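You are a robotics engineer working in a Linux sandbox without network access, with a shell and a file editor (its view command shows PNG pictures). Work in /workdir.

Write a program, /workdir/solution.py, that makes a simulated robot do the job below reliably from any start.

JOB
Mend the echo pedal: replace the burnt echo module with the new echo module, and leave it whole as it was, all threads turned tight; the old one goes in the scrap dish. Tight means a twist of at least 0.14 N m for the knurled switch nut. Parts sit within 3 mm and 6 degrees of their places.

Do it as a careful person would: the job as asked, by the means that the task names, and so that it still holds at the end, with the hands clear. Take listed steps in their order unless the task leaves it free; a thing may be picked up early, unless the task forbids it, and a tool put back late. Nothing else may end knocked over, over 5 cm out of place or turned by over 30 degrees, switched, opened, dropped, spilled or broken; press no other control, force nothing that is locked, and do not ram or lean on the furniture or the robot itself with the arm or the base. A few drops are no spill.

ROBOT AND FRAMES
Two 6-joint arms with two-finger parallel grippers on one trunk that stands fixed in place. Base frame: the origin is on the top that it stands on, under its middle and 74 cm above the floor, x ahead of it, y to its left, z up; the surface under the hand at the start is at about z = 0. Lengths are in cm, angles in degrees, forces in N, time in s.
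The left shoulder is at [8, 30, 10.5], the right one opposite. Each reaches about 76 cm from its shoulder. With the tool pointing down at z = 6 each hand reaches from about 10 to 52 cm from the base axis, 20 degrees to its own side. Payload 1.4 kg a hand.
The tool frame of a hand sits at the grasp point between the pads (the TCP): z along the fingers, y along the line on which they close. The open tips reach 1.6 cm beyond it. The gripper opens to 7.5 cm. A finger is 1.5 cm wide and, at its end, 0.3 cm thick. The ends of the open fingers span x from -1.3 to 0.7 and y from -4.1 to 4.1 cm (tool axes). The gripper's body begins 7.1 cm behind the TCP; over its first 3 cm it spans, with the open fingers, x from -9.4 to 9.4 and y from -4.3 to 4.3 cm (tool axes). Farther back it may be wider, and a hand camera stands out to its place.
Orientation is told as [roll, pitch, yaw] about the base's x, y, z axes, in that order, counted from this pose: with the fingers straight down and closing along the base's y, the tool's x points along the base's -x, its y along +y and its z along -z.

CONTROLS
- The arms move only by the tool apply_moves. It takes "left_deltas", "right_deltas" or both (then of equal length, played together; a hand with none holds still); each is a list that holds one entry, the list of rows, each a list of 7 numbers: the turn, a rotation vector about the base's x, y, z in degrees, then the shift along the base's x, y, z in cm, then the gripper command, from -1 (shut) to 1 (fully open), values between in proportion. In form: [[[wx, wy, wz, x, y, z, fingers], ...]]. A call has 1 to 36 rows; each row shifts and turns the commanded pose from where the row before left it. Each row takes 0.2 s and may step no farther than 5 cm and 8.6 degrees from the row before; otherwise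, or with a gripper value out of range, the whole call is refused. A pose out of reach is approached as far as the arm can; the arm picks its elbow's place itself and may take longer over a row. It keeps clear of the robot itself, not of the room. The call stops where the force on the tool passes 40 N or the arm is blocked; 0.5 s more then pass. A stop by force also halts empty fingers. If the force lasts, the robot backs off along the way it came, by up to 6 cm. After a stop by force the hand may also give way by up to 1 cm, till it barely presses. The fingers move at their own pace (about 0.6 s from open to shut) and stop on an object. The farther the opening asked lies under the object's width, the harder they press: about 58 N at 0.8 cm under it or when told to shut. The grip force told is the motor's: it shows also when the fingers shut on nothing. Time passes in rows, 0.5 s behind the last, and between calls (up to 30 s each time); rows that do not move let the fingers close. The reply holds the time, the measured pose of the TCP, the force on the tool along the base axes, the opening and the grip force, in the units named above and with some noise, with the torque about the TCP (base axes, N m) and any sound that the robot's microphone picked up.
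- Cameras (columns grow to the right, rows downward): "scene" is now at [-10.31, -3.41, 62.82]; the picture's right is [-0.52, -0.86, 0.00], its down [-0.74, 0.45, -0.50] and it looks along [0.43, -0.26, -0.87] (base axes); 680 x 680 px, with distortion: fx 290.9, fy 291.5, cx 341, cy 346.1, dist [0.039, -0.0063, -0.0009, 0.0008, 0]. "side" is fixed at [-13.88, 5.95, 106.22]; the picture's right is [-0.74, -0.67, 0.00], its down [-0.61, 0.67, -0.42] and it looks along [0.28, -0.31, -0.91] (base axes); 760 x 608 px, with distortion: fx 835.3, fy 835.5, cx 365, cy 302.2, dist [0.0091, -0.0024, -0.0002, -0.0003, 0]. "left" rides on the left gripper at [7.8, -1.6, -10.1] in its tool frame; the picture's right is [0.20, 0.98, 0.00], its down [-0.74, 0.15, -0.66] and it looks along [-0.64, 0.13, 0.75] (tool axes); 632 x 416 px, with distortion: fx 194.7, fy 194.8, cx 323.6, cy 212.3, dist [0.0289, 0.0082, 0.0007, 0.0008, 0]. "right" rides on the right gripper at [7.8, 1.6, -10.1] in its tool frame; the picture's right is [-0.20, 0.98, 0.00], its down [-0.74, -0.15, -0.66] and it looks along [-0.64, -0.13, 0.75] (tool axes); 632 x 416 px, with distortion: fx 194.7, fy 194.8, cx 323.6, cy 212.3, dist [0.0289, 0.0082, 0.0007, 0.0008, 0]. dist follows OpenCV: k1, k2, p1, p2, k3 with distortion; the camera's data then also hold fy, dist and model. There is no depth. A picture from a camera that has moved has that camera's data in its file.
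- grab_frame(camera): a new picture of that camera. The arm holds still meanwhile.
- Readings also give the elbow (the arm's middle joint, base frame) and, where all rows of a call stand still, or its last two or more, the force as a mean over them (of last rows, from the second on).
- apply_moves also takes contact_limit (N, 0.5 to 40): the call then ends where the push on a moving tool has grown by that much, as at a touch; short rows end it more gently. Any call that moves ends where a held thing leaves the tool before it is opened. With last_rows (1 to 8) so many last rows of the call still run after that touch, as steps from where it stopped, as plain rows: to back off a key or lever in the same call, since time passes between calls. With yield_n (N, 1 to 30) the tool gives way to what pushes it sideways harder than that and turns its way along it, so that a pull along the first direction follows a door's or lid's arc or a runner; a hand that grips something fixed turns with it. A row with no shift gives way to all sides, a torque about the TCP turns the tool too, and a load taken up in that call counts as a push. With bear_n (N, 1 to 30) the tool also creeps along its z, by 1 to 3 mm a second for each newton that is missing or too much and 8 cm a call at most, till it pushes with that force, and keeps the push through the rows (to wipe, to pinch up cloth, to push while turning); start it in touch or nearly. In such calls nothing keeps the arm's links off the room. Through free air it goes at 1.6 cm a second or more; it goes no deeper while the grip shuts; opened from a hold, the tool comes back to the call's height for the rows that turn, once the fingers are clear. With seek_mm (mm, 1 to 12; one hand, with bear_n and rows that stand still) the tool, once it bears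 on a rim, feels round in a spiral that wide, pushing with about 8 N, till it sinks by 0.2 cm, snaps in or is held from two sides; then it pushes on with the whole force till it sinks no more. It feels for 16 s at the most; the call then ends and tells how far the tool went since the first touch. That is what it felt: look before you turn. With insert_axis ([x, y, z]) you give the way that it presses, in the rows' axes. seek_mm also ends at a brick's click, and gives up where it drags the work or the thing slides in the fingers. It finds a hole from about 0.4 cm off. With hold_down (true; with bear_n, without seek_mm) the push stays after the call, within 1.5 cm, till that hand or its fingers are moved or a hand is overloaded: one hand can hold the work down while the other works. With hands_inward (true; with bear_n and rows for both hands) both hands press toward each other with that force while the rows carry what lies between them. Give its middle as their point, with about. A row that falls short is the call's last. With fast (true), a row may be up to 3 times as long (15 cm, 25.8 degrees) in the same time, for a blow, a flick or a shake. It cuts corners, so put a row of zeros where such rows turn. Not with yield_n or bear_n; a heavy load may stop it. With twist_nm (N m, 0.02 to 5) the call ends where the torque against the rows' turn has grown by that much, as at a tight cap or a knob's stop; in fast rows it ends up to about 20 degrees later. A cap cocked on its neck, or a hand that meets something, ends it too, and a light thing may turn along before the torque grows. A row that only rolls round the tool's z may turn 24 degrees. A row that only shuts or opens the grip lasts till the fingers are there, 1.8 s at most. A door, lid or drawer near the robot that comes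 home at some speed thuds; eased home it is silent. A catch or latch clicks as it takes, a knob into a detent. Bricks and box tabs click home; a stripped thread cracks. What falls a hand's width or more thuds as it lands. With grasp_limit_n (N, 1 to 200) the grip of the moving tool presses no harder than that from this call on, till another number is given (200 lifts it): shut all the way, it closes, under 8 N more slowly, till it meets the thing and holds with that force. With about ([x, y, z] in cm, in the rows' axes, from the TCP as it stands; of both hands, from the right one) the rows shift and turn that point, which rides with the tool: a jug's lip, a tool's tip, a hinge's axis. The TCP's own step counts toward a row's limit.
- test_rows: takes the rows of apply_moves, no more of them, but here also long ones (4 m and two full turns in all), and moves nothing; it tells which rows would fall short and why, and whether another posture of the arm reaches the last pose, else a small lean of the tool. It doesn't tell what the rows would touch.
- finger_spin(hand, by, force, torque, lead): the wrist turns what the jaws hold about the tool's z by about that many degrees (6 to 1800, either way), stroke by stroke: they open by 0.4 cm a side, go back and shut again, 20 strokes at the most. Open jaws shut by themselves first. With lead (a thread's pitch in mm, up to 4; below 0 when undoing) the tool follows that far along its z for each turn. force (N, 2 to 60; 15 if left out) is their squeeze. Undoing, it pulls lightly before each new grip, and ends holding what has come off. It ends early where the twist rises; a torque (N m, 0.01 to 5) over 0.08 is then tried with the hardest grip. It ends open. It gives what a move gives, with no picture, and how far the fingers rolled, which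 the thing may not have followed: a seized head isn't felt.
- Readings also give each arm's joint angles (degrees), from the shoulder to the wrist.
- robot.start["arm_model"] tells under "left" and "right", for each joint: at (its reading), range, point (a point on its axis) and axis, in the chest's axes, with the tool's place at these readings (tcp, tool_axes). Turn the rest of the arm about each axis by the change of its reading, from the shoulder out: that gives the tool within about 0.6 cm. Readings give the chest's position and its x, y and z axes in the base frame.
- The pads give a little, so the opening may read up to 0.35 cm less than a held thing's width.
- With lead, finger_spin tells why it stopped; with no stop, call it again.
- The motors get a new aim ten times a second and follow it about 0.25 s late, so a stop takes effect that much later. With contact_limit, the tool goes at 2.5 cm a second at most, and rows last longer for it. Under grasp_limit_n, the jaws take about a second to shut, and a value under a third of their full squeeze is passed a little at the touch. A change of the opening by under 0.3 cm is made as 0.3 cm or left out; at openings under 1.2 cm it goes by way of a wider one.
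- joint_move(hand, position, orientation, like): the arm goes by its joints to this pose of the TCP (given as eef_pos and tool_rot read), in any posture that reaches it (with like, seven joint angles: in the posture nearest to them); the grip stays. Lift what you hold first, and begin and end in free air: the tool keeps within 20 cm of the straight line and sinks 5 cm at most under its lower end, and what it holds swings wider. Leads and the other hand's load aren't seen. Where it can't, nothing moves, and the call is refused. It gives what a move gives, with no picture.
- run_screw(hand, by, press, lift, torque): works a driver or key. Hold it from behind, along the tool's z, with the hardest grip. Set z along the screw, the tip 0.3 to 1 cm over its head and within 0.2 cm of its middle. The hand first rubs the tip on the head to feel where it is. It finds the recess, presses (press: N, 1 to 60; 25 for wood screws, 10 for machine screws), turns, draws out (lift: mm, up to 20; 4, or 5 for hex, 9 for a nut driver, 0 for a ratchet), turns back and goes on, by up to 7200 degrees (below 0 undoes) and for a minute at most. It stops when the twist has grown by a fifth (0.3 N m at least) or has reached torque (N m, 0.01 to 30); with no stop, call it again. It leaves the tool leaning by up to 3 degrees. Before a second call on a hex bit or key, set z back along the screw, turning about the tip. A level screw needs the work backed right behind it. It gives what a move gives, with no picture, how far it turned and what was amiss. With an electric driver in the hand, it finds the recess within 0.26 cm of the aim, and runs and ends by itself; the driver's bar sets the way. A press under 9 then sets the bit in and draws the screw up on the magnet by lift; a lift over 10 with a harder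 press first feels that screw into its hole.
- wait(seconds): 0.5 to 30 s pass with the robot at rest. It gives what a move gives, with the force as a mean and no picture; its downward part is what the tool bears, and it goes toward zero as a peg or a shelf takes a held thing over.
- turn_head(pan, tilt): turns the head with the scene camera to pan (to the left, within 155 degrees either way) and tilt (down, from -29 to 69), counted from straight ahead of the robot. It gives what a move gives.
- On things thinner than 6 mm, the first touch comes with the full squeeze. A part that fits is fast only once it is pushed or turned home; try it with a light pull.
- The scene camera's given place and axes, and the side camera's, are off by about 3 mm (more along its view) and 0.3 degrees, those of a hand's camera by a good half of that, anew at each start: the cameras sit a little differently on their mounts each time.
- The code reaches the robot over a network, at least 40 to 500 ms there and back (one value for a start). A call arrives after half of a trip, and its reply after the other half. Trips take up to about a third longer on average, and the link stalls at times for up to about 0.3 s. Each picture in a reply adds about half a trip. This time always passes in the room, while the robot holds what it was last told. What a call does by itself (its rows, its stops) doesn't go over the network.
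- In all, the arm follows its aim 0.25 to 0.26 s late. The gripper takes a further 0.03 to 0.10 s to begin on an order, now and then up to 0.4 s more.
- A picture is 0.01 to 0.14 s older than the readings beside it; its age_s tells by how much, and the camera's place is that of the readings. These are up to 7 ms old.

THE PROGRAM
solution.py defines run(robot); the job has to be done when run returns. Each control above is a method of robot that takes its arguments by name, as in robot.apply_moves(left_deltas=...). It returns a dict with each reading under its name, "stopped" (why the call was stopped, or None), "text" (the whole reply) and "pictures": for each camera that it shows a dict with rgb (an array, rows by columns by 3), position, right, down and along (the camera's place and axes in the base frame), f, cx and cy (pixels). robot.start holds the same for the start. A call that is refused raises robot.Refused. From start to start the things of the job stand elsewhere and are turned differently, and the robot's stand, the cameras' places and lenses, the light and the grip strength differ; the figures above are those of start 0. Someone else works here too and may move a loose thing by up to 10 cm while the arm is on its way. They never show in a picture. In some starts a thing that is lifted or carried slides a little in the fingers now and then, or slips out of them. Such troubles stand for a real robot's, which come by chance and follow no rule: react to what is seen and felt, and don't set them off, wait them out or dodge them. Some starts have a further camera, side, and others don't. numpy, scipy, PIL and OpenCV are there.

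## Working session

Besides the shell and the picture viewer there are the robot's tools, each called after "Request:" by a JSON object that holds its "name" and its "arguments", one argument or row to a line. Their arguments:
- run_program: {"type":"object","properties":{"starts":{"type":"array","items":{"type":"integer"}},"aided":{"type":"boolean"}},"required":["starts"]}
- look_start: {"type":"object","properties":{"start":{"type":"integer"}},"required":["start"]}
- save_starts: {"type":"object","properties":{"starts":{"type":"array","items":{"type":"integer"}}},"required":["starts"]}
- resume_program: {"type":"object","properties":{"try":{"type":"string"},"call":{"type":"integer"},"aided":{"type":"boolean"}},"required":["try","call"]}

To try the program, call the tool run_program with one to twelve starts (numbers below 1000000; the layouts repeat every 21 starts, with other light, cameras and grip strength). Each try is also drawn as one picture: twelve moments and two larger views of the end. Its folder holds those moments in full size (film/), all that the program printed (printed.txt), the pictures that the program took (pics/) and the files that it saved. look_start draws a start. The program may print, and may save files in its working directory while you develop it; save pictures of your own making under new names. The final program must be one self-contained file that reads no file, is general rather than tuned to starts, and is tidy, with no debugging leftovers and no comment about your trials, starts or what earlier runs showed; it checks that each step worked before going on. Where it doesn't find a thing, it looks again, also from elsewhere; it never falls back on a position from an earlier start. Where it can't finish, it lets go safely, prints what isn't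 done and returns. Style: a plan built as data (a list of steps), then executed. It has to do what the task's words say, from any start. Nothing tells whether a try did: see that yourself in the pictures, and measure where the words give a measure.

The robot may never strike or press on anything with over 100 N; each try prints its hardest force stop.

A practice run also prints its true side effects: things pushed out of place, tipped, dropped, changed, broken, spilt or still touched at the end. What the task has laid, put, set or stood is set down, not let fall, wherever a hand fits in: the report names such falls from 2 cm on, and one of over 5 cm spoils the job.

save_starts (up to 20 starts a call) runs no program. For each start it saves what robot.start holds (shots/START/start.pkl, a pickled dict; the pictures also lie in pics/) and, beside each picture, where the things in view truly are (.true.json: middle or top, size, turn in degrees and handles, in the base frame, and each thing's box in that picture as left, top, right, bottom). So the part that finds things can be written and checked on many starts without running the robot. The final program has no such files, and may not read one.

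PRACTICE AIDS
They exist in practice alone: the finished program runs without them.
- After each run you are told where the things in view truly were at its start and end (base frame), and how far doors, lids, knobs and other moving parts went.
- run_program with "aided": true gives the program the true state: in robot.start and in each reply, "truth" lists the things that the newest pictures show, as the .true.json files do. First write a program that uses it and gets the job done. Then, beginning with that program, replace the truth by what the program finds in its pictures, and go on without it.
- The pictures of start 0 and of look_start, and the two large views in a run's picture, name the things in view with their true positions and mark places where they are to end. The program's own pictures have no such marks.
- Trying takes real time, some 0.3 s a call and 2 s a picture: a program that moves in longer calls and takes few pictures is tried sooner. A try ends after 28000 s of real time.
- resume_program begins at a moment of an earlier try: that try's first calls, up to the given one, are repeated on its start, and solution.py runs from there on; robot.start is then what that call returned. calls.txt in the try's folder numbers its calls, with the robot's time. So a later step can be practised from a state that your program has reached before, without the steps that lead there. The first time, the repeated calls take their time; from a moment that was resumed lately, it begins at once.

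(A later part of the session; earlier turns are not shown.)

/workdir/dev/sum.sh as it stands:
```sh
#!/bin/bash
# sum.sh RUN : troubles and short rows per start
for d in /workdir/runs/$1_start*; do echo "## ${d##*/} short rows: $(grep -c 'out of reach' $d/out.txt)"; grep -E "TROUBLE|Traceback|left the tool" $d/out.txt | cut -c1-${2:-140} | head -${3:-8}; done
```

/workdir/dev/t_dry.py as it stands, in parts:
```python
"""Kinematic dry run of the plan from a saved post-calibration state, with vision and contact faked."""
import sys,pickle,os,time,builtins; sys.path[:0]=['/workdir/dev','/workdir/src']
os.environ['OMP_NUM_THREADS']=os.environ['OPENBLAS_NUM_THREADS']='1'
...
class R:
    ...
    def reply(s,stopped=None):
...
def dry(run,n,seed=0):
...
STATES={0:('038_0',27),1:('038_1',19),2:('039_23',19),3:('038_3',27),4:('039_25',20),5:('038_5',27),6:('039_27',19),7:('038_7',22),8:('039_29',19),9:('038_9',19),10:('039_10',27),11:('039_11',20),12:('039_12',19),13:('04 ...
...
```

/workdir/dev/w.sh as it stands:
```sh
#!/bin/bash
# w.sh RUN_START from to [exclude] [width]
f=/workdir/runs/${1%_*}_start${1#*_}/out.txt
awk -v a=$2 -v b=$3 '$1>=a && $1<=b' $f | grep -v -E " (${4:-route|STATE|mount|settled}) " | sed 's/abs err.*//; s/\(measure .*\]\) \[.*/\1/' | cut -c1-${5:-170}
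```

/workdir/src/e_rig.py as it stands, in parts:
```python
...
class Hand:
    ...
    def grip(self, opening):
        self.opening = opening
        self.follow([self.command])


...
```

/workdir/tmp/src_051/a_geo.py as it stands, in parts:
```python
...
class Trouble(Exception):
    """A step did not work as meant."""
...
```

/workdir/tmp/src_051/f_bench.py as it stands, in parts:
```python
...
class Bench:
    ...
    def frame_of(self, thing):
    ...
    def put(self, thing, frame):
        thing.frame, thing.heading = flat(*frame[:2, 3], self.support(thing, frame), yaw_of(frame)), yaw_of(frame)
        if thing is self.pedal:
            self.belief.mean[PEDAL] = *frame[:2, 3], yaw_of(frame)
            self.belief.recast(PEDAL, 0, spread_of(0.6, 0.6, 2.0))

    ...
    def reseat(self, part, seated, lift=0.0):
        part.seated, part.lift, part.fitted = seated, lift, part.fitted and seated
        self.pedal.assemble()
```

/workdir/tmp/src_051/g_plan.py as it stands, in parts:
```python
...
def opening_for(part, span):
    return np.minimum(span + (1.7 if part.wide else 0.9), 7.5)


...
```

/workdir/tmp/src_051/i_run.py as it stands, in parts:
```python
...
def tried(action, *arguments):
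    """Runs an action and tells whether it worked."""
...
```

Request:
{"name": "run_program", "arguments": {
  "starts": [115,136,10,52],
  "aided": true
}}

```text
start 115: the program ran to its end; ended at 120 s after 60 calls; force stops 0; side effects: none; picture: runs/052_start115/film.png
truly, at the start (base frame, cm): echo pedal base middle [15.5, -16.6, 2.7], turned -88.0 degrees; echo pedal cover middle [15.5, -16.6, 2.2], turned -88.0 degrees; new echo module middle [17.4, 0.7, 1.3], turned -102.0 degrees; knurled switch nut middle [15.7, -22.9, 4.1], turned -88.0 degrees; pedal knob middle [15.2, -10.4, 4.6], turned -88.0 degrees; pedal knob middle [15.3, -13.6, 4.6], turned -88.0 degrees; pedal knob middle [15.5, -16.8, 4.6], turned -88.0 degrees; scrap dish top [13.6, -46.8, 0.4], turned -104.0 degrees; patch lead middle [34.7, 30.9, 0.7]; power plug middle [46.7, 28.8, 0.9], turned -90.0 degrees; power plug middle [46.7, 32.8, 0.9], turned -90.0 degrees; patch lead middle [34.7, 23.7, 0.7]; power plug middle [46.7, 25.6, 0.9], turned -90.0 degrees; patch lead tray middle [31.2, 30.8, 0.5], turned -90.0 degrees; power plug middle [46.7, 36.0, 0.9], turned -90.0 degrees; patch lead middle [34.7, 38.1, 0.7]
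truly, at the end (base frame, cm): echo pedal base middle [17.3, -15.3, 2.7], turned -88.0 degrees; echo pedal cover middle [17.3, -15.3, 2.2], turned -88.0 degrees; new echo module middle [17.4, 0.7, 1.3], turned -102.0 degrees; knurled switch nut middle [17.6, -21.6, 4.1], turned -88.0 degrees; pedal knob middle [17.1, -9.1, 4.6], turned -88.0 degrees; pedal knob middle [17.2, -12.3, 4.6], turned -88.0 degrees; pedal knob middle [17.3, -15.5, 4.6], turned -88.0 degrees; spares dish middle [17.8, 0.6, 0.7], turned -102.0 degrees; patch plug middle [24.8, 40.0, 1.1], turned -90.0 degrees; patch plug middle [24.8, 36.0, 1.1], turned -90.0 degrees; patch plug middle [24.8, 32.8, 1.1], turned -90.0 degrees; patch plug middle [24.8, 28.8, 1.1], turned -90.0 degrees; patch lead middle [34.7, 38.1, 0.7]; echo pedal leaflet middle [40.4, -21.9, 13.3], turned -104.0 degrees; patch lead tray middle [31.2, 30.8, 0.5], turned -90.0 degrees; patch plug middle [24.8, 25.6, 1.1], turned -90.0 degrees
done 119.6

start 136: the program ran to its end; ended at 124 s after 58 calls; force stops 0; side effects: none; picture: runs/052_start136/film.png
truly, at the start (base frame, cm): echo pedal base middle [15.5, -16.6, 2.7], turned -88.0 degrees; echo pedal cover middle [15.5, -16.6, 2.2], turned -88.0 degrees; new echo module middle [17.4, 0.7, 1.3], turned -102.0 degrees; knurled switch nut middle [15.7, -22.9, 4.1], turned -88.0 degrees; pedal knob middle [15.2, -10.4, 4.6], turned -88.0 degrees; pedal knob middle [15.3, -13.6, 4.6], turned -88.0 degrees; pedal knob middle [15.5, -16.8, 4.6], turned -88.0 degrees; patch lead middle [34.7, 30.9, 0.7]; power plug middle [46.7, 28.8, 0.9], turned -90.0 degrees; power plug middle [46.7, 32.8, 0.9], turned -90.0 degrees; patch lead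 middle [34.7, 23.7, 0.7]; power plug middle [46.7, 25.6, 0.9], turned -90.0 degrees; patch lead tray middle [31.2, 30.8, 0.5], turned -90.0 degrees; power plug middle [46.7, 36.0, 0.9], turned -90.0 degrees; patch lead middle [34.7, 38.1, 0.7]; power plug middle [46.7, 21.6, 0.9], turned -90.0 degrees
truly, at the end (base frame, cm): echo pedal base middle [17.4, -15.2, 2.7], turned -88.0 degrees; echo pedal cover middle [17.4, -15.2, 2.2], turned -88.0 degrees; new echo module middle [17.4, 0.7, 1.3], turned -102.0 degrees; knurled switch nut middle [17.7, -21.5, 4.1], turned -88.0 degrees; pedal knob middle [17.2, -9.0, 4.6], turned -88.0 degrees; pedal knob middle [17.3, -12.2, 4.6], turned -88.0 degrees; pedal knob middle [17.5, -15.4, 4.6], turned -88.0 degrees; spares dish middle [17.8, 0.6, 0.7], turned -102.0 degrees; patch plug middle [24.8, 40.0, 1.1], turned -90.0 degrees; patch plug middle [24.8, 36.0, 1.1], turned -90.0 degrees; patch plug middle [24.8, 32.8, 1.1], turned -90.0 degrees; patch plug middle [24.8, 28.8, 1.1], turned -90.0 degrees; patch lead middle [34.7, 38.1, 0.7]; echo pedal leaflet middle [40.4, -21.9, 13.3], turned -104.0 degrees; patch lead tray middle [31.2, 30.8, 0.5], turned -90.0 degrees; patch plug middle [24.8, 25.6, 1.1], turned -90.0 degrees
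done 122.9

start 10: the program ran to its end; ended at 132 s after 56 calls; force stops 0; side effects: none; picture: runs/052_start10/film.png
truly, at the start (base frame, cm): echo pedal base middle [15.5, -16.6, 2.7], turned -88.0 degrees; echo pedal cover middle [15.5, -16.6, 2.2], turned -88.0 degrees; new echo module middle [17.4, 0.7, 1.3], turned -102.0 degrees; knurled switch nut middle [15.7, -22.9, 4.1], turned -88.0 degrees; pedal knob middle [15.2, -10.4, 4.6], turned -88.0 degrees; pedal knob middle [15.3, -13.6, 4.6], turned -88.0 degrees; pedal knob middle [15.5, -16.8, 4.6], turned -88.0 degrees; patch lead middle [34.7, 30.9, 0.7]; power plug middle [46.7, 28.8, 0.9], turned -90.0 degrees; power plug middle [46.7, 32.8, 0.9], turned -90.0 degrees; patch lead middle [34.7, 23.7, 0.7]; power plug middle [46.7, 25.6, 0.9], turned -90.0 degrees; patch lead tray middle [31.2, 30.8, 0.5], turned -90.0 degrees; power plug middle [46.7, 36.0, 0.9], turned -90.0 degrees; patch lead middle [34.7, 38.1, 0.7]; power plug middle [46.7, 21.6, 0.9], turned -90.0 degrees
truly, at the end (base frame, cm): echo pedal base middle [17.5, -15.2, 2.7], turned -88.0 degrees; echo pedal cover middle [17.5, -15.2, 2.2], turned -88.0 degrees; new echo module middle [17.4, 0.7, 1.3], turned -102.0 degrees; knurled switch nut middle [17.7, -21.5, 4.1], turned -88.0 degrees; pedal knob middle [17.2, -9.0, 4.6], turned -88.0 degrees; pedal knob middle [17.4, -12.2, 4.6], turned -88.0 degrees; pedal knob middle [17.5, -15.4, 4.6], turned -88.0 degrees; scrap dish top [13.6, -46.8, 0.4], turned -104.0 degrees; spares dish middle [17.8, 0.6, 0.7], turned -102.0 degrees; patch plug middle [24.8, 40.0, 1.1], turned -90.0 degrees; patch plug middle [24.8, 36.0, 1.1], turned -90.0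 degrees; patch plug middle [24.8, 32.8, 1.1], turned -90.0 degrees; patch plug middle [24.8, 28.8, 1.1], turned -90.0 degrees; echo pedal leaflet middle [40.4, -21.9, 13.3], turned -104.0 degrees; patch lead middle [34.7, 38.1, 0.7]; patch lead tray middle [31.2, 30.8, 0.5], turned -90.0 degrees
done 130.7

start 52: the program ran to its end; ended at 113 s after 51 calls; force stops 0; side effects: none; picture: runs/052_start52/film.png
truly, at the start (base frame, cm): echo pedal base middle [15.5, -16.6, 2.7], turned -88.0 degrees; echo pedal cover middle [15.5, -16.6, 2.2], turned -88.0 degrees; new echo module middle [17.4, 0.7, 1.3], turned -102.0 degrees; knurled switch nut middle [15.7, -22.9, 4.1], turned -88.0 degrees; pedal knob middle [15.2, -10.4, 4.6], turned -88.0 degrees; pedal knob middle [15.3, -13.6, 4.6], turned -88.0 degrees; pedal knob middle [15.5, -16.8, 4.6], turned -88.0 degrees; scrap dish top [13.6, -46.8, 0.4], turned -104.0 degrees; patch lead middle [34.7, 30.9, 0.7]; power plug middle [46.7, 28.8, 0.9], turned -90.0 degrees; power plug middle [46.7, 32.8, 0.9], turned -90.0 degrees; patch lead middle [34.7, 23.7, 0.7]; power plug middle [46.7, 25.6, 0.9], turned -90.0 degrees; patch lead tray middle [31.2, 30.8, 0.5], turned -90.0 degrees; power plug middle [46.7, 36.0, 0.9], turned -90.0 degrees; patch lead middle [34.7, 38.1, 0.7]
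truly, at the end (base frame, cm): echo pedal base middle [16.9, -15.0, 2.7], turned -88.0 degrees; echo pedal cover middle [16.9, -15.0, 2.2], turned -88.0 degrees; new echo module middle [17.4, 0.7, 1.3], turned -102.0 degrees; knurled switch nut middle [17.1, -21.3, 4.1], turned -88.0 degrees; pedal knob middle [16.7, -8.8, 4.6], turned -88.0 degrees; pedal knob middle [16.8, -12.0, 4.6], turned -88.0 degrees; pedal knob middle [16.9, -15.2, 4.6], turned -88.0 degrees; scrap dish top [13.6, -46.8, 0.4], turned -104.0 degrees; spares dish middle [17.8, 0.6, 0.7], turned -102.0 degrees; patch plug middle [24.8, 40.0, 1.1], turned -90.0 degrees; patch plug middle [24.8, 36.0, 1.1], turned -90.0 degrees; patch plug middle [24.8, 32.8, 1.1], turned -90.0 degrees; patch plug middle [24.8, 28.8, 1.1], turned -90.0 degrees; patch lead middle [34.7, 38.1, 0.7]; echo pedal leaflet middle [40.4, -21.9, 13.3], turned -104.0 degrees; patch lead tray middle [31.2, 30.8, 0.5], turned -90.0 degrees
done 112.5
```

```bash
cd /workdir; dev/w.sh 051_136 570 612 "STATE|mount|route" 150 | grep -v -E "spot (spares|scrap)|leaflet" | head -60
```

```text
571 settled left [0.03 -0.07 0.11 -0.16 -0.26 0.03] lag [-0.04 -1.05 1.24 -1.66 0.55 0.01]
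572 measure left cover 0.98 244 0.12 [-0.05 0.02 -0.04 0.04 0.04 0.00]
575 settled left [-0.00 -0.01 0.05 0.03 -0.19 0.06] lag [0.04 -1.45 1.33 -1.56 0.62 -0.08]
576 shut cover 5.76 5.80
578 measure left cover 0.12 216 1.82 [-0.01 0.04 -0.03 -0.34 0.32 0.63]
578 measure left cover 0.45 207 10.38 [-0.49 -0.55 -0.37 -2.35 -1.59 -1.21]
581 measure left cover 0.25 217 1.84 [-0.02 0.04 -0.03 -0.37 -0.01 0.61]
581 measure left cover 0.55 230 4.64 [-0.54 0.17 -0.06 0.14 -2.25 -0.12]
581 TROUBLE fit the cover is not where it was
584 measure left cover 0.28 219 4.90 [0.01 0.06 -0.09 -0.43 0.48 0.94]
584 measure left cover 0.49 231 5.36 [-0.62 0.12 -0.03 -1.35 -0.57 -0.25]
586 measure left cover 0.26 219 5.45 [-0.05 0.09 0.03 -0.52 0.31 0.92]
586 measure left cover 0.53 207 10.56 [-0.49 -0.57 -0.33 -3.28 -1.85 -1.45]
586 TROUBLE fit the cover is not where it was
588 place cover [27.13 11.06] -25.33 4.79 177
591 measure left cover 0.16 218 2.38 [-0.04 0.05 -0.04 -0.31 0.16 0.75]
591 measure left cover 0.46 207 10.55 [-0.50 -0.57 -0.34 -2.41 -1.73 -1.32]
595 settled left [-0.06 0.04 -0.38 0.07 0.18 -0.30] lag [0.05 0.03 3.23 -4.38 0.44 0.43]
596 touch left [0.00 0.03 0.94 -0.72 -0.85 -0.16] [-2.70 0.40 18.60]
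596 set down cover [0.11 -0.05 1.05 -0.79 -1.04 0.15]
598 ease left [-0.06 0.18 -1.31 0.42 0.33 -0.55]
599 ease left [0.06 -0.02 -0.95 -0.21 -0.34 -0.30]
602 measure left cover 0.97 244 0.40 [-0.31 -0.14 -0.09 0.01 0.08 -0.53]
602 best left [72.47 -17.26 -0.55] 1.42
604 measure left cover 0.96 244 0.09 [0.02 0.01 -0.05 0.05 0.11 0.05]
606 settled left [0.05 -0.03 -0.09 0.15 0.22 0.07] lag [-0.04 -0.56 1.23 -1.62 0.44 -0.30]
607 measure left cover 0.97 244 0.20 [-0.04 0.02 -0.01 -0.00 -0.02 -0.05]
609 settled left [0.01 0.06 -0.00 -0.21 -0.18 0.10] lag [0.11 -1.09 1.66 -2.00 0.39 -0.32]
610 measure left cover 0.97 244 0.74 [-0.03 -0.03 -0.01 0.07 -0.03 -0.02]
```

```bash
cd /workdir; dev/w.sh 051_141 738 775 "STATE|mount" 170 | grep -v -E "spot (spares|scrap)|leaflet" | head -50; echo; dev/w.sh 051_145 825 850 "STATE|mount|route" 150 | grep -v -E "spot (spares|scrap)|leaflet" | head -40
```

```text
738 measure right pedal 0.87 303 0.49 [-0.03 0.07 0.04 0.05 -0.05 -0.03]
738 gauge knob 1 0.94 56.00 [-0.03 -0.01 0.16 0.02 -0.03 0.00] was 0.08
738    TRUTH seat knob 1 believed [0.00 0.00 0.16 0.00 0.00 0.00] true [-0.02 -0.09 0.10 -1.00] tilt 0 
738 pointer 0.72 0.00 0 0.98
738 askew 0.00
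738 best right [1.06 0.38 44.35] 0.10
738 route right [9.02 0.00 0.00 0.00] [0.00 0.00]
740 measure right pedal 0.89 267 0.56 [0.08 -0.05 -0.08 -0.21 -0.12 -0.13]
742 settled right [-0.02 0.01 -0.06 -0.12 0.15 0.12] lag [-0.01 0.32 0.14 -0.31 0.43 0.29]
743 measure right pedal 0.84 253 0.09 [-0.00 -0.02 -0.02 -0.03 0.03 0.05]
745 settled right [-0.02 -0.01 -0.00 -0.15 -0.02 -0.13] lag [0.08 0.29 -0.13 0.11 0.21 0.63]
746 touch right [-0.10 0.05 0.68 0.29 -0.07 0.21] [2.10 3.40 7.70]
747    !! apply_moves (heard: snap)
747 holding right [0.12 0.14 24.59] [-0.23 -0.28 -0.28 -1.27 0.60 0.21]
747 ease right [-0.01 3.17 3.42 9.50 0.57 -0.70]
750 measure right pedal 0.82 250 0.17 [-0.00 -0.05 0.02 0.01 0.09 0.22]
750 gauge knob 1 0.87 49.50 [-0.04 0.04 0.04 -0.04 -0.04 -0.00] was 0.16
750    TRUTH seat knob 1 believed [0.00 0.00 0.04 0.00 0.00 0.00] true [-0.02 -0.09 0.00 -1.00] tilt 0 
751 == plug_in knob 2 0.45
751 best right [163.39 -4.38 0.00] 0.32
751 route right [6.45 0.00 0.00 0.00] [0.00 0.00]
753 measure right knob 2 0.00 55 0.00 [0.00 0.00 0.00 -0.00 -0.00 -0.00]
753 measure right knob 2 0.19 37 6.61 [-2.92 0.61 0.19 0.40 0.28 0.42]
753 TROUBLE plug_in the knob 2 is not where it was
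756 measure right pedal 0.83 142 1.18 [-0.22 -0.04 -0.04 -0.11 0.10 -0.05]
756 gauge knob 2 0.13 21.00 [-0.00 0.00 0.50 -0.00 -0.01 0.00] was 0.00
756 spot knob 2 ((0.89 56.00 [9.90 1.89 0.26]))
756 best right [109.19 1.25 0.00] 1.43
756 route right [6.41 0.00 0.00 0.00] [0.00 0.00]
758 measure right knob 2 0.79 55 0.22 [0.00 -0.07 0.11 -0.13 0.16 -0.04]
758 pointer 0.82 75.75 0 0.98
759    !! apply_moves (right hand out of reach, approached as far as the arm can: row 10 (row 10: the arm would meet the robot's body; short by 0.1 cm and 4.0 degrees))
760    !! apply_moves (right hand out of reach, approached as far as the arm can: row 1 (row 1: the arm would meet the robot's body; short by 0.2 cm and 4.0 degrees))
761    !! apply_moves (right hand out of reach, approached as far as the arm can: row 1 (row 1: the arm would meet the robot's body; short by 0.1 cm and 4.0 degrees))
762    !! apply_moves (right hand out of reach, approached as far as the arm can: row 1 (row 1: the arm would meet the robot's body; short by 0.1 cm and 4.0 degrees))
762 settled right [0.08 -0.06 -1.42 -0.22 0.03 41.40] lag [0.31 0.82 -0.74 0.01 0.10 -1.88]
762 TROUBLE plug_in the right hand did not get to its goal
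764 best left [14.15 -8.60 0.00] 1.39
764 route right [8.34 6.65 -15.31 0.47] [0.00 0.00]
766 route left [5.87 5.02 11.78 -0.36] [0.00 0.00]
769 measure left knob 2 0.86 56 0.79 [0.22 0.47 0.07 0.09 -0.12 0.00]
769 pointer 0.40 2.50 0 0.98
773 settled left [-0.08 -0.05 0.12 -0.20 0.07 -0.02] lag [1.69 1.94 -5.32 4.18 -3.83 2.39]
774 measure left knob 2 0.76 55 1.69 [0.05 0.11 0.05 -0.07 -0.04 -1.32]
774 pointer 0.50 1.00 0 0.85

825 measure left pedal 0.88 342 1.36 [-0.06 0.00 0.00 0.00 -0.05 0.05]
825 gauge knob 2 0.87 55.50 [-0.04 0.00 0.15 0.01 -0.04 -0.00] was 0.09
825    TRUTH seat knob 2 believed [0.00 0.00 0.15 0.00 0.00 0.00] true [-0.05 0.04 0.10 -2.00] tilt 0 
825 pointer 0.36 -0.25 0 0.96
825 askew -0.25
825 best left [1.62 -1.81 -52.40] 0.21
827 measure left pedal 0.91 338 1.83 [-0.22 0.19 0.01 0.17 0.23 0.36]
830 settled left [-0.00 -0.03 0.06 -0.06 0.36 -0.10] lag [-2.08 2.09 -2.41 2.15 1.20 -2.37]
831 measure left pedal 0.88 311 0.56 [-0.00 0.03 -0.01 0.13 0.11 0.11]
835 settled left [-0.07 0.02 -0.10 0.14 0.15 0.28] lag [-1.96 1.82 -1.30 1.44 1.16 -2.19]
836 touch left [0.00 -0.03 0.62 -0.32 -0.26 0.11] [-0.10 -3.20 10.40]
837    !! apply_moves (heard: snap)
837 holding left [-0.91 -1.09 26.95] [-0.18 0.22 -0.06 0.10 0.44 -0.11]
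837 ease left [2.15 0.20 3.03 0.38 -7.37 -0.19]
840 measure left pedal 0.88 313 0.37 [-0.07 0.12 0.03 0.10 -0.07 0.30]
840 gauge knob 2 0.98 46.50 [-0.01 -0.02 0.11 0.01 -0.02 0.00] was 0.15
840    TRUTH seat knob 2 believed [0.00 0.00 0.11 0.00 0.00 0.00] true [0.05 0.02 0.00 -3.00] tilt 0 
841 == plug_in knob 3 0.45
841 best left [-4.73 -5.36 0.00] 0.34
843 measure left knob 3 0.02 55 0.10 [-0.08 -0.17 -0.01 -0.03 0.04 -0.02]
843 measure left knob 3 0.05 55 0.04 [-0.16 -0.17 -0.00 -0.01 0.02 -0.04]
843 TROUBLE plug_in the knob 3 is not where it was
846 measure left pedal 0.75 360 1.75 [-0.04 -0.14 0.01 0.12 -0.03 -0.54]
846 gauge knob 3 0.20 55.50 [0.00 -0.00 0.01 0.01 0.01 -0.00] was 0.00
846 spot knob 3 ()
847 spot knob 3 ()
848 spot knob 3 ()
```

```bash
cd /workdir; python dev/build.py; cat > dev/t_fault.py <<'F'
"""Dry run with random faults, to find exceptions in the recovery paths."""
import sys,traceback,random,io,contextlib
sys.path.insert(0,'/workdir/dev')
import t_dry
from t_dry import *
import g_plan
P=float(os.environ.get('P',1))
mini=g_plan.minimise
g_plan.minimise=lambda cost,low,high,count=600,rounds=6: mini(cost,low,high,max(count//2,60),rounds)
carry0=M.carry_out
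def carry_out(job,actions):
    if not getattr(job,'faulty',False):
        job.faulty=True; r=job.rig.robot.r; b=job.bench
        see,gauge,spot,shut,moves=Bench.see,Bench.gauge,Bench.spot,Job.shut,r.apply_moves
        burst=[0]
        def fails(p):
            if burst[0]>0: burst[0]-=1; return True
            if random.random()<p*P: burst[0]=random.choice([0,0,1,2]); return True
        Bench.see=lambda s,*a: False if fails(0.012) else see(s,*a)
        Bench.gauge=lambda s,*a: False if fails(0.02) else gauge(s,*a)
        known={t.name:b.frame_of(t) for t in b.dishes}
        def fspot(s,sight,t):
            if random.random()<0.3: return
            try: spot(s,sight,t)
            except KeyError: s.put(t,known[t.name])
        Bench.spot=fspot
        def on_seat(s,sight,part):
            if sight.hand and s.pedal.frame is not None and getattr(part,'was',False) and random.random()<0.7: s.reseat(part,True)
            return part.seated
        Bench.spot_on_seat=on_seat
        lose=Bench.lose
        def flose(s,t): t.was=t.seated; lose(s,t)
        Bench.lose=flose
        Bench.stays_down=lambda *a: random.random()>0.1*P
        Bench.askew=lambda *a: 5.0*(random.random()<0.1*P)
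        def fshut(s,hand,part,span):
            if random.random()<0.02*P: hand.grip(0.0); hand.grip(opening_for(part,span)); raise Trouble('miss')
            shut(s,hand,part,span)
        Job.shut=fshut
        def fmoves(**k):
            out=moves(**k)
            if not out['stopped'] and random.random()<0.006*P:
                for h in job.rig.hands:
                    if h.part and random.random()<0.6: r.width[h.side]=0.0; r.held[h.side]=False
                return r.reply('stopped by chance')
            return out
        r.apply_moves=fmoves
    try: ok=carry0(job,actions)
    except Exception:
        print('CRASH',actions,traceback.format_exc()[-1500:],file=sys.stderr,flush=True); return False
    if not ok:
        try: M.tried(job.withdraw)
        except Exception: print('CRASH in withdraw',traceback.format_exc()[-1500:],file=sys.stderr,flush=True)
    return ok
M.carry_out=carry_out
for a in sys.argv[1:]:
    seed=int(a); random.seed(seed); buf=io.StringIO()
    with contextlib.redirect_stdout(buf): dry(*STATES[seed%21],seed)
    lines=buf.getvalue().split('\n'); head=[l for l in lines if ' cpu ' in l][0]; tr=[l for l in lines if 'TROUBLE' in l]
    print(seed,head,'troubles',len(tr),flush=True)
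    if 'GAVE UP' in head: print('\n'.join(l[:150] for l in tr[-10:]),flush=True)
F
export OMP_NUM_THREADS=1 OPENBLAS_NUM_THREADS=1
(timeout 560 python dev/t_fault.py 0 2 4 6 8 10 12 14 > tmp/fA.txt 2>&1 & timeout 560 python dev/t_fault.py 1 3 5 7 9 11 13 15 > tmp/fB.txt 2>&1; wait); cat tmp/fA.txt tmp/fB.txt | cut -c1-190
```

```text
2152 lines
0 038_0 cpu 75 calls 610 [] troubles 14
2 039_23 cpu 96 calls 579 [] troubles 9
4 039_25 cpu 83 calls 617 [] troubles 9
6 039_27 cpu 86 calls 601 [] troubles 11
8 039_29 cpu 64 calls 531 [] troubles 6
10 039_10 cpu 116 calls 693 [] troubles 16
1 038_1 cpu 87 calls 571 [] troubles 5
3 038_3 cpu 102 calls 622 [] troubles 10
5 038_5 cpu 78 calls 619 [] troubles 10
7 038_7 cpu 83 calls 624 [] troubles 14
9 038_9 cpu 81 calls 560 [] troubles 11
11 039_11 cpu 64 calls 491 [] troubles 4
```

```bash
cd /workdir; export OMP_NUM_THREADS=1 OPENBLAS_NUM_THREADS=1 P=3
(timeout 2400 python dev/t_fault.py $(seq 12 2 42) > tmp/fA.txt 2>&1 & timeout 2400 python dev/t_fault.py $(seq 13 2 43) > tmp/fB.txt 2>&1; wait); cat tmp/fA.txt tmp/fB.txt | cut -c1-170
```

```text
Still running in the background as job /tmp/bash_jobs.1000/84beb52b9730 (pid 15719).
```

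```bash
cd /workdir; ls /tmp/bash_jobs.1000/84beb52b9730; pgrep -af t_fault | cut -c1-80; cat tmp/fA.txt tmp/fB.txt | cut -c1-170
```

```text
pid
rc
stderr
stdout
waiter
12 039_12 cpu 88 calls 355 ['GAVE UP take the nut off'] troubles 12
      pull_off knob 1 park knob 1 | 109 TROUBLE pull_off miss
      pull_off knob 1 park knob 1 | 116 TROUBLE pull_off the right hand was stopped by chance
      unscrew nut park nut | 179 TROUBLE unscrew the right hand was stopped by chance
      unscrew nut park nut | 194 TROUBLE unscrew the pedal is not where it was
      unscrew nut park nut | 200 TROUBLE unscrew the pedal is not where it was
      unscrew nut park nut | 214 TROUBLE unscrew the right hand was stopped by chance
      unscrew nut park nut | 241 TROUBLE unscrew the right hand was stopped by chance
      unscrew nut park nut | 248 TROUBLE unscrew the pedal is not where it was
      unscrew nut park nut | 341 TROUBLE park the left hand was stopped by chance
      unscrew nut park nut | 352 TROUBLE park miss
14 041_14 cpu 75 calls 258 ['GAVE UP take the nut off'] troubles 14
      pull_off knob 2 park knob 2 | 81 TROUBLE pull_off the pedal is not where it was
      pull_off knob 2 park knob 2 | 83 TROUBLE pull_off the pedal is not where it was
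      unscrew nut park nut | 158 TROUBLE unscrew the pedal is not where it was
      unscrew nut park nut | 163 TROUBLE unscrew the pedal is not where it was
      unscrew nut park nut | 165 TROUBLE unscrew the pedal is not where it was
      unscrew nut park nut | 167 TROUBLE unscrew the pedal is not where it was
      unscrew nut park nut | 203 TROUBLE unscrew the pedal is not where it was
      unscrew nut park nut | 208 TROUBLE unscrew the pedal is not where it was
      unscrew nut park nut | 220 TROUBLE unscrew the right hand was stopped by chance
      unscrew nut park nut | 253 TROUBLE unscrew the right hand was stopped by chance
16 041_16 cpu 74 calls 282 ['GAVE UP take the nut off'] troubles 12
      pull_off knob 2 park knob 2 | 80 TROUBLE pull_off the left hand was stopped by chance
      pull_off knob 2 park knob 2 | 89 TROUBLE park the left hand was stopped by chance
      unscrew nut park nut | 169 TROUBLE unscrew the right hand was stopped by chance
      unscrew nut park nut | 193 TROUBLE unscrew miss
      unscrew nut park nut | 219 TROUBLE unscrew the pedal is not where it was
      unscrew nut park nut | 229 TROUBLE unscrew the left hand was stopped by chance
      unscrew nut park nut | 261 TROUBLE unscrew the pedal is not where it was
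      unscrew nut park nut | 268 TROUBLE unscrew the pedal is not where it was
      unscrew nut park nut | 275 TROUBLE unscrew the left hand was stopped by chance
      unscrew nut park nut | 279 TROUBLE unscrew the left hand was stopped by chance
18 041_18 cpu 118 calls 287 ['GAVE UP scrap the burnt module'] troubles 17
      unscrew nut park nut | 165 TROUBLE unscrew the pedal is not where it was
      lift_off cover park cover | 276 TROUBLE lift_off the right hand was stopped by chance
      pull_off burnt module discard burnt module | 277 TROUBLE pull_off no way to bring both hands to the pedal
      pull_off burnt module discard burnt module | 278 TROUBLE pull_off no way to bring both hands to the pedal
      pull_off burnt module discard burnt module | 279 TROUBLE pull_off no way to bring both hands to the pedal
      pull_off burnt module discard burnt module | 280 TROUBLE pull_off no way to bring both hands to the pedal
      pull_off burnt module discard burnt module | 281 TROUBLE pull_off no way to bring both hands to the pedal
      pull_off burnt module discard burnt module | 282 TROUBLE pull_off no way to bring both hands to the pedal
      pull_off burnt module discard burnt module | 283 TROUBLE pull_off no way to bring both hands to the pedal
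      pull_off burnt module discard burnt module | 284 TROUBLE pull_off no way to bring both hands to the pedal
20 041_20 cpu 67 calls 274 ['GAVE UP take the nut off'] troubles 13
      pull_off knob 1 park knob 1 | 100 TROUBLE pull_off no free way for the right hand
      pull_off knob 1 park knob 1 | 106 TROUBLE pull_off the right hand was stopped by chance
      unscrew nut park nut | 155 TROUBLE unscrew the pedal is not where it was
      unscrew nut park nut | 160 TROUBLE unscrew the pedal is not where it was
      unscrew nut park nut | 162 TROUBLE unscrew the pedal is not where it was
      unscrew nut park nut | 193 TROUBLE unscrew the pedal is not where it was
      unscrew nut park nut | 214 TROUBLE unscrew the right hand was stopped by chance
      unscrew nut park nut | 246 TROUBLE unscrew the right hand was stopped by chance
      unscrew nut park nut | 253 TROUBLE unscrew the left hand was stopped by chance
      unscrew nut park nut | 267 TROUBLE unscrew the right hand was stopped by chance
22 038_1 cpu 86 calls 333 ['GAVE UP take the nut off'] troubles 8
      unscrew nut park nut | 136 TROUBLE unscrew the pedal is not where it was
      unscrew nut park nut | 163 TROUBLE unscrew the right hand was stopped by chance
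      unscrew nut park nut | 182 TROUBLE unscrew the right hand was stopped by chance
      unscrew nut park nut | 280 TROUBLE unscrew miss
      unscrew nut park nut | 295 TROUBLE unscrew the pedal is not where it was
      unscrew nut park nut | 304 TROUBLE unscrew the pedal is not where it was
      unscrew nut park nut | 306 TROUBLE unscrew the pedal is not where it was
      unscrew nut park nut | 326 TROUBLE unscrew the right hand was stopped by chance
24 038_3 cpu 70 calls 269 ['GAVE UP take the nut off'] troubles 12
      pull_off knob 1 park knob 1 | 106 TROUBLE pull_off the pedal is not where it was
      pull_off knob 1 park knob 1 | 109 TROUBLE pull_off the right hand was stopped by chance
      unscrew nut park nut | 156 TROUBLE unscrew the right hand was stopped by chance
      unscrew nut park nut | 164 TROUBLE unscrew the pedal is not where it was
      unscrew nut park nut | 166 TROUBLE unscrew the pedal is not where it was
      unscrew nut park nut | 193 TROUBLE unscrew the right hand was stopped by chance
      unscrew nut park nut | 216 TROUBLE unscrew the right hand was stopped by chance
      unscrew nut park nut | 244 TROUBLE unscrew the right hand was stopped by chance
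      unscrew nut park nut | 260 TROUBLE unscrew the pedal is not where it was
      unscrew nut park nut | 266 TROUBLE unscrew the pedal is not where it was
26 038_5 cpu 88 calls 621 [] troubles 18
28 038_7 cpu 80 calls 301 ['GAVE UP take the nut off'] troubles 11
      pull_off knob 3 park knob 3 | 45 TROUBLE pull_off no free way for the left hand
      unscrew nut park nut | 163 TROUBLE unscrew the pedal is not where it was
      unscrew nut park nut | 169 TROUBLE unscrew the pedal is not where it was
      unscrew nut park nut | 199 TROUBLE unscrew miss
      unscrew nut park nut | 229 TROUBLE unscrew the right hand was stopped by chance
      unscrew nut park nut | 231 TROUBLE free the left hand was stopped by chance
      unscrew nut park nut | 270 TROUBLE unscrew the right hand was stopped by chance
      unscrew nut park nut | 280 TROUBLE unscrew the left hand was stopped by chance
      unscrew nut park nut | 292 TROUBLE unscrew no free way for the left hand
      unscrew nut park nut | 298 TROUBLE unscrew the pedal is not where it was
30 038_9 cpu 77 calls 280 ['GAVE UP take the nut off'] troubles 9
      pull_off knob 1 park knob 1 | 94 TROUBLE pull_off the left hand was stopped by chance
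      unscrew nut park nut | 150 TROUBLE unscrew miss
      unscrew nut park nut | 156 TROUBLE unscrew the left hand was stopped by chance
      unscrew nut park nut | 166 TROUBLE unscrew the right hand was stopped by chance
      unscrew nut park nut | 206 TROUBLE unscrew the pedal is not where it was
      unscrew nut park nut | 212 TROUBLE unscrew the pedal is not where it was
      unscrew nut park nut | 237 TROUBLE unscrew the pedal is not where it was
      unscrew nut park nut | 243 TROUBLE unscrew the pedal is not where it was
      unscrew nut park nut | 273 TROUBLE unscrew the pedal is not where it was
32 039_11 cpu 178 calls 652 ['GAVE UP screw the nut tight'] troubles 34
      fit cover 0.35 | 535 TROUBLE fit the cover sits fast
      fit nut 1.10 screw_on nut | 584 TROUBLE screw_on the pedal is not where it was
      fit nut 1.10 screw_on nut | 587 TROUBLE free the left hand was stopped by chance
      fit nut 1.10 screw_on nut | 590 TROUBLE screw_on the pedal is not where it was
      fit nut 1.10 screw_on nut | 595 TROUBLE screw_on the pedal is not where it was
      fit nut 1.10 screw_on nut | 613 TROUBLE screw_on the right hand was stopped by chance
      fit nut 1.10 screw_on nut | 622 TROUBLE screw_on the right hand was stopped by chance
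      fit nut 1.10 screw_on nut | 634 TROUBLE screw_on the pedal is not where it was
      fit nut 1.10 screw_on nut | 644 TROUBLE screw_on the pedal is not where it was
      fit nut 1.10 screw_on nut | 649 TROUBLE screw_on the pedal is not where it was
34 041_13 cpu 84 calls 332 ['GAVE UP take the nut off'] troubles 10
      unscrew nut park nut | 187 TROUBLE unscrew the pedal is not where it was
      unscrew nut park nut | 205 TROUBLE unscrew the right hand was stopped by chance
      unscrew nut park nut | 224 TROUBLE unscrew the right hand was stopped by chance
      unscrew nut park nut | 242 TROUBLE unscrew miss
      unscrew nut park nut | 271 TROUBLE unscrew miss
      unscrew nut park nut | 292 TROUBLE unscrew the right hand was stopped by chance
      unscrew nut park nut | 304 TROUBLE unscrew no free way for the left hand
      unscrew nut park nut | 328 TROUBLE unscrew miss
      unscrew nut park nut | 329 TROUBLE free the right hand was stopped by chance
      unscrew nut park nut | 332 TROUBLE withdraw the right hand was stopped by chance
36 041_15 cpu 74 calls 244 ['GAVE UP take the nut off'] troubles 9
      pull_off knob 3 park knob 3 | 28 TROUBLE pull_off the left hand was stopped by chance
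      unscrew nut park nut | 133 TROUBLE unscrew miss
      unscrew nut park nut | 148 TROUBLE unscrew the right hand was stopped by chance
      unscrew nut park nut | 168 TROUBLE unscrew the pedal is not where it was
      unscrew nut park nut | 197 TROUBLE unscrew miss
      unscrew nut park nut | 211 TROUBLE unscrew the right hand was stopped by chance
      unscrew nut park nut | 221 TROUBLE unscrew the left hand was stopped by chance
      unscrew nut park nut | 226 TROUBLE unscrew the left hand was stopped by chance
      unscrew nut park nut | 237 TROUBLE unscrew the pedal is not where it was
38 041_17 cpu 23 calls 114 ['GAVE UP take knob 3 off'] troubles 8
      pull_off knob 3 park knob 3 | 46 TROUBLE pull_off the right hand was stopped by chance
      pull_off knob 3 park knob 3 | 51 TROUBLE pull_off the pedal is not where it was
      pull_off knob 3 park knob 3 | 56 TROUBLE pull_off the pedal is not where it was
      pull_off knob 3 park knob 3 | 58 TROUBLE pull_off the pedal is not where it was
      pull_off knob 3 park knob 3 | 75 TROUBLE pull_off miss
      pull_off knob 3 park knob 3 | 81 TROUBLE pull_off the left hand was stopped by chance
      pull_off knob 3 park knob 3 | 103 TROUBLE park the right hand was stopped by chance
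      pull_off knob 3 park knob 3 | 111 TROUBLE park miss
40 041_19 cpu 73 calls 274 ['GAVE UP take the nut off'] troubles 8
      unscrew nut park nut | 140 TROUBLE unscrew the pedal is not where it was
      unscrew nut park nut | 155 TROUBLE unscrew the pedal is not where it was
      unscrew nut park nut | 161 TROUBLE unscrew the pedal is not where it was
      unscrew nut park nut | 181 TROUBLE unscrew the pedal is not where it was
      unscrew nut park nut | 232 TROUBLE unscrew the pedal is not where it was
      unscrew nut park nut | 245 TROUBLE unscrew no free way for the left hand
      unscrew nut park nut | 250 TROUBLE unscrew the left hand was stopped by chance
      unscrew nut park nut | 267 TROUBLE unscrew the pedal is not where it was
42 038_0 cpu 79 calls 616 [] troubles 20
13 041_13 cpu 88 calls 253 ['GAVE UP take the nut off'] troubles 13
      pull_off knob 1 park knob 1 | 133 TROUBLE park the right hand was stopped by chance
      unscrew nut park nut | 164 TROUBLE unscrew miss
      unscrew nut park nut | 174 TROUBLE unscrew the left hand was stopped by chance
      unscrew nut park nut | 199 TROUBLE unscrew miss
      unscrew nut park nut | 202 TROUBLE free the left hand was stopped by chance
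      unscrew nut park nut | 218 TROUBLE unscrew miss
      unscrew nut park nut | 227 TROUBLE unscrew the left hand was stopped by chance
      unscrew nut park nut | 239 TROUBLE unscrew the pedal is not where it was
      unscrew nut park nut | 248 TROUBLE unscrew the pedal is not where it was
      unscrew nut park nut | 250 TROUBLE unscrew the pedal is not where it was
15 041_15 cpu 80 calls 648 [] troubles 22
17 041_17 cpu 89 calls 290 ['GAVE UP take the nut off'] troubles 14
      pull_off knob 2 park knob 2 | 78 TROUBLE pull_off the right hand was stopped by chance
      unscrew nut park nut | 144 TROUBLE unscrew the pedal is not where it was
      unscrew nut park nut | 146 TROUBLE unscrew the pedal is not where it was
      unscrew nut park nut | 148 TROUBLE unscrew the left hand was stopped by chance
      unscrew nut park nut | 165 TROUBLE unscrew the pedal is not where it was
      unscrew nut park nut | 175 TROUBLE unscrew the pedal is not where it was
      unscrew nut park nut | 240 TROUBLE unscrew miss
      unscrew nut park nut | 264 TROUBLE unscrew the right hand was stopped by chance
      unscrew nut park nut | 283 TROUBLE unscrew the right hand was stopped by chance
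      unscrew nut park nut | 285 TROUBLE free the right hand was stopped by chance
19 041_19 cpu 90 calls 326 ['GAVE UP take the nut off'] troubles 13
      pull_off knob 1 park knob 1 | 118 TROUBLE pull_off miss
      pull_off knob 1 park knob 1 | 137 TROUBLE pull_off the pedal is not where it was
      unscrew nut park nut | 182 TROUBLE unscrew the right hand was stopped by chance
      unscrew nut park nut | 200 TROUBLE unscrew miss
      unscrew nut park nut | 216 TROUBLE unscrew the pedal is not where it was
      unscrew nut park nut | 237 TROUBLE unscrew the right hand was stopped by chance
      unscrew nut park nut | 267 TROUBLE unscrew the pedal is not where it was
      unscrew nut park nut | 273 TROUBLE unscrew the pedal is not where it was
      unscrew nut park nut | 315 TROUBLE unscrew the right hand was stopped by chance
      unscrew nut park nut | 323 TROUBLE unscrew the pedal is not where it was
21 038_0 cpu 104 calls 780 [] troubles 30
23 039_23 cpu 166 calls 759 [] troubles 28
25 039_25 cpu 79 calls 633 ['GAVE UP put knob 1 on'] troubles 19
      fit nut 1.10 screw_on nut | 409 TROUBLE fit the pedal is not where it was
      fit nut 1.10 screw_on nut | 427 TROUBLE fit the nut does not stand right on its seat
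      plug_in knob 1 0.45 | 505 TROUBLE plug_in the right hand was stopped by chance
      plug_in knob 1 0.45 | 516 TROUBLE plug_in the knob 1 does not stand right on its seat
      plug_in knob 1 0.45 | 544 TROUBLE plug_in the left hand was stopped by chance
      plug_in knob 1 0.45 | 574 TROUBLE plug_in the left hand was stopped by chance
      plug_in knob 1 0.45 | 588 TROUBLE plug_in the right hand was stopped by chance
      plug_in knob 1 0.45 | 597 TROUBLE plug_in the knob 1 is not where it was
      plug_in knob 1 0.45 | 625 TROUBLE plug_in the pedal is not where it was
      plug_in knob 1 0.45 | 630 TROUBLE plug_in the pedal is not where it was
27 039_27 cpu 96 calls 533 ['GAVE UP put the cover on'] troubles 21
      pull_off burnt module discard burnt module | 339 TROUBLE pull_off the right hand was stopped by chance
      plug_in new module 0.25 | 396 TROUBLE plug_in the right hand was stopped by chance
      fit cover 0.35 | 419 TROUBLE fit the right hand was stopped by chance
      fit cover 0.35 | 431 TROUBLE fit miss
      fit cover 0.35 | 439 TROUBLE fit miss
      fit cover 0.35 | 463 TROUBLE fit the cover does not stand right on its seat
      fit cover 0.35 | 481 TROUBLE fit the left hand was stopped by chance
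      fit cover 0.35 | 490 TROUBLE fit the pedal is not where it was
      fit cover 0.35 | 514 TROUBLE fit the left hand was stopped by chance
      fit cover 0.35 | 521 TROUBLE fit the cover is not where it was
29 039_29 cpu 86 calls 277 ['GAVE UP take the nut off'] troubles 17
      unscrew nut park nut | 184 TROUBLE unscrew miss
      unscrew nut park nut | 199 TROUBLE unscrew the pedal is not where it was
      unscrew nut park nut | 201 TROUBLE free the left hand was stopped by chance
      unscrew nut park nut | 204 TROUBLE unscrew the pedal is not where it was
      unscrew nut park nut | 215 TROUBLE unscrew the right hand was stopped by chance
      unscrew nut park nut | 240 TROUBLE unscrew the pedal is not where it was
      unscrew nut park nut | 246 TROUBLE unscrew the pedal is not where it was
      unscrew nut park nut | 247 TROUBLE free the left hand was stopped by chance
      unscrew nut park nut | 248 TROUBLE unscrew the pedal is not where it was
      unscrew nut park nut | 270 TROUBLE unscrew the pedal is not where it was
31 039_10 cpu 68 calls 277 ['GAVE UP take the nut off'] troubles 10
      slide_clear | 28 TROUBLE slide_clear the right hand was stopped by chance
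      pull_off knob 1 park knob 1 | 106 TROUBLE pull_off the right hand was stopped by chance
      unscrew nut park nut | 156 TROUBLE unscrew the pedal is not where it was
      unscrew nut park nut | 162 TROUBLE unscrew the pedal is not where it was
      unscrew nut park nut | 166 TROUBLE unscrew the pedal is not where it was
      unscrew nut park nut | 168 TROUBLE unscrew the pedal is not where it was
      unscrew nut park nut | 170 TROUBLE unscrew the pedal is not where it was
      unscrew nut park nut | 190 TROUBLE unscrew the right hand was stopped by chance
      unscrew nut park nut | 252 TROUBLE unscrew the right hand was stopped by chance
      unscrew nut park nut | 270 TROUBLE unscrew miss
33 039_12 cpu 115 calls 418 ['GAVE UP take the nut off'] troubles 19
      pull_off knob 2 park knob 2 | 151 TROUBLE pull_off the left hand was stopped by chance
      unscrew nut park nut | 234 TROUBLE unscrew the right hand was stopped by chance
      unscrew nut park nut | 260 TROUBLE unscrew the right hand was stopped by chance
      unscrew nut park nut | 297 TROUBLE unscrew the right hand was stopped by chance
      unscrew nut park nut | 316 TROUBLE unscrew miss
      unscrew nut park nut | 355 TROUBLE unscrew the right hand was stopped by chance
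      unscrew nut park nut | 356 TROUBLE free the right hand was stopped by chance
      unscrew nut park nut | 365 TROUBLE unscrew the left hand was stopped by chance
      unscrew nut park nut | 387 TROUBLE unscrew the pedal is not where it was
      unscrew nut park nut | 411 TROUBLE unscrew miss
35 041_14 cpu 65 calls 301 ['GAVE UP take the nut off'] troubles 12
      pull_off knob 2 park knob 2 | 95 TROUBLE park the right hand was stopped by chance
      unscrew nut park nut | 176 TROUBLE unscrew miss
      unscrew nut park nut | 200 TROUBLE unscrew the pedal is not where it was
      unscrew nut park nut | 234 TROUBLE unscrew the pedal is not where it was
      unscrew nut park nut | 239 TROUBLE unscrew the pedal is not where it was
      unscrew nut park nut | 241 TROUBLE unscrew the pedal is not where it was
      unscrew nut park nut | 252 TROUBLE unscrew the right hand was stopped by chance
      unscrew nut park nut | 290 TROUBLE unscrew the pedal is not where it was
      unscrew nut park nut | 293 TROUBLE free the left hand was stopped by chance
      unscrew nut park nut | 298 TROUBLE unscrew the left hand was stopped by chance
37 041_16 cpu 138 calls 644 ['GAVE UP screw the nut tight'] troubles 28
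      fit cover 0.35 | 494 TROUBLE fit the left hand was stopped by chance
      fit cover 0.35 | 506 TROUBLE fit the cover sits fast
      fit nut 1.10 screw_on nut | 510 TROUBLE fit the left hand was stopped by chance
      fit nut 1.10 screw_on nut | 518 TROUBLE fit the right hand was stopped by chance
      fit nut 1.10 screw_on nut | 525 TROUBLE fit the left hand was stopped by chance
      fit nut 1.10 screw_on nut | 537 TROUBLE fit the pedal is not where it was
      fit nut 1.10 screw_on nut | 584 TROUBLE screw_on the right hand was stopped by chance
      fit nut 1.10 screw_on nut | 590 TROUBLE screw_on the pedal is not where it was
      fit nut 1.10 screw_on nut | 616 TROUBLE screw_on miss
      fit nut 1.10 screw_on nut | 638 TROUBLE screw_on the right hand was stopped by chance
39 041_18 cpu 98 calls 356 ['GAVE UP take the nut off'] troubles 14
      pull_off knob 1 park knob 1 | 156 TROUBLE park the right hand was stopped by chance
      pull_off knob 1 park knob 1 | 157 TROUBLE free the right hand was stopped by chance
      unscrew nut park nut | 170 TROUBLE unscrew the pedal is not where it was
      unscrew nut park nut | 178 TROUBLE unscrew the left hand was stopped by chance
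      unscrew nut park nut | 194 TROUBLE unscrew the right hand was stopped by chance
      unscrew nut park nut | 229 TROUBLE unscrew the right hand was stopped by chance
      unscrew nut park nut | 255 TROUBLE unscrew the right hand was stopped by chance
      unscrew nut park nut | 308 TROUBLE unscrew the right hand was stopped by chance
      unscrew nut park nut | 328 TROUBLE unscrew the right hand was stopped by chance
      unscrew nut park nut | 348 TROUBLE unscrew the pedal is not where it was
41 041_20 cpu 65 calls 326 ['GAVE UP take the nut off'] troubles 13
      pull_off knob 1 park knob 1 | 148 TROUBLE park the right hand was stopped by chance
      unscrew nut park nut | 168 TROUBLE unscrew the pedal is not where it was
      unscrew nut park nut | 206 TROUBLE unscrew the right hand was stopped by chance
      unscrew nut park nut | 227 TROUBLE unscrew the right hand was stopped by chance
      unscrew nut park nut | 232 TROUBLE unscrew the pedal is not where it was
      unscrew nut park nut | 278 TROUBLE unscrew the right hand was stopped by chance
      unscrew nut park nut | 304 TROUBLE unscrew miss
      unscrew nut park nut | 311 TROUBLE unscrew the pedal is not where it was
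      unscrew nut park nut | 321 TROUBLE unscrew the pedal is not where it was
      unscrew nut park nut | 323 TROUBLE free the left hand was stopped by chance
43 038_1 cpu 146 calls 563 ['GAVE UP screw the nut tight'] troubles 22
      fit cover 0.35 | 448 TROUBLE fit the left hand was stopped by chance
      fit nut 1.10 screw_on nut | 474 TROUBLE fit the pedal is not where it was
      fit nut 1.10 screw_on nut | 503 TROUBLE screw_on the pedal is not where it was
      fit nut 1.10 screw_on nut | 509 TROUBLE screw_on the pedal is not where it was
      fit nut 1.10 screw_on nut | 511 TROUBLE screw_on the pedal is not where it was
      fit nut 1.10 screw_on nut | 536 TROUBLE screw_on the pedal is not where it was
      fit nut 1.10 screw_on nut | 552 TROUBLE screw_on the pedal is not where it was
      fit nut 1.10 screw_on nut | 554 TROUBLE free the left hand was stopped by chance
      fit nut 1.10 screw_on nut | 557 TROUBLE screw_on the left hand was stopped by chance
      fit nut 1.10 screw_on nut | 559 TROUBLE screw_on the pedal is not where it was
```

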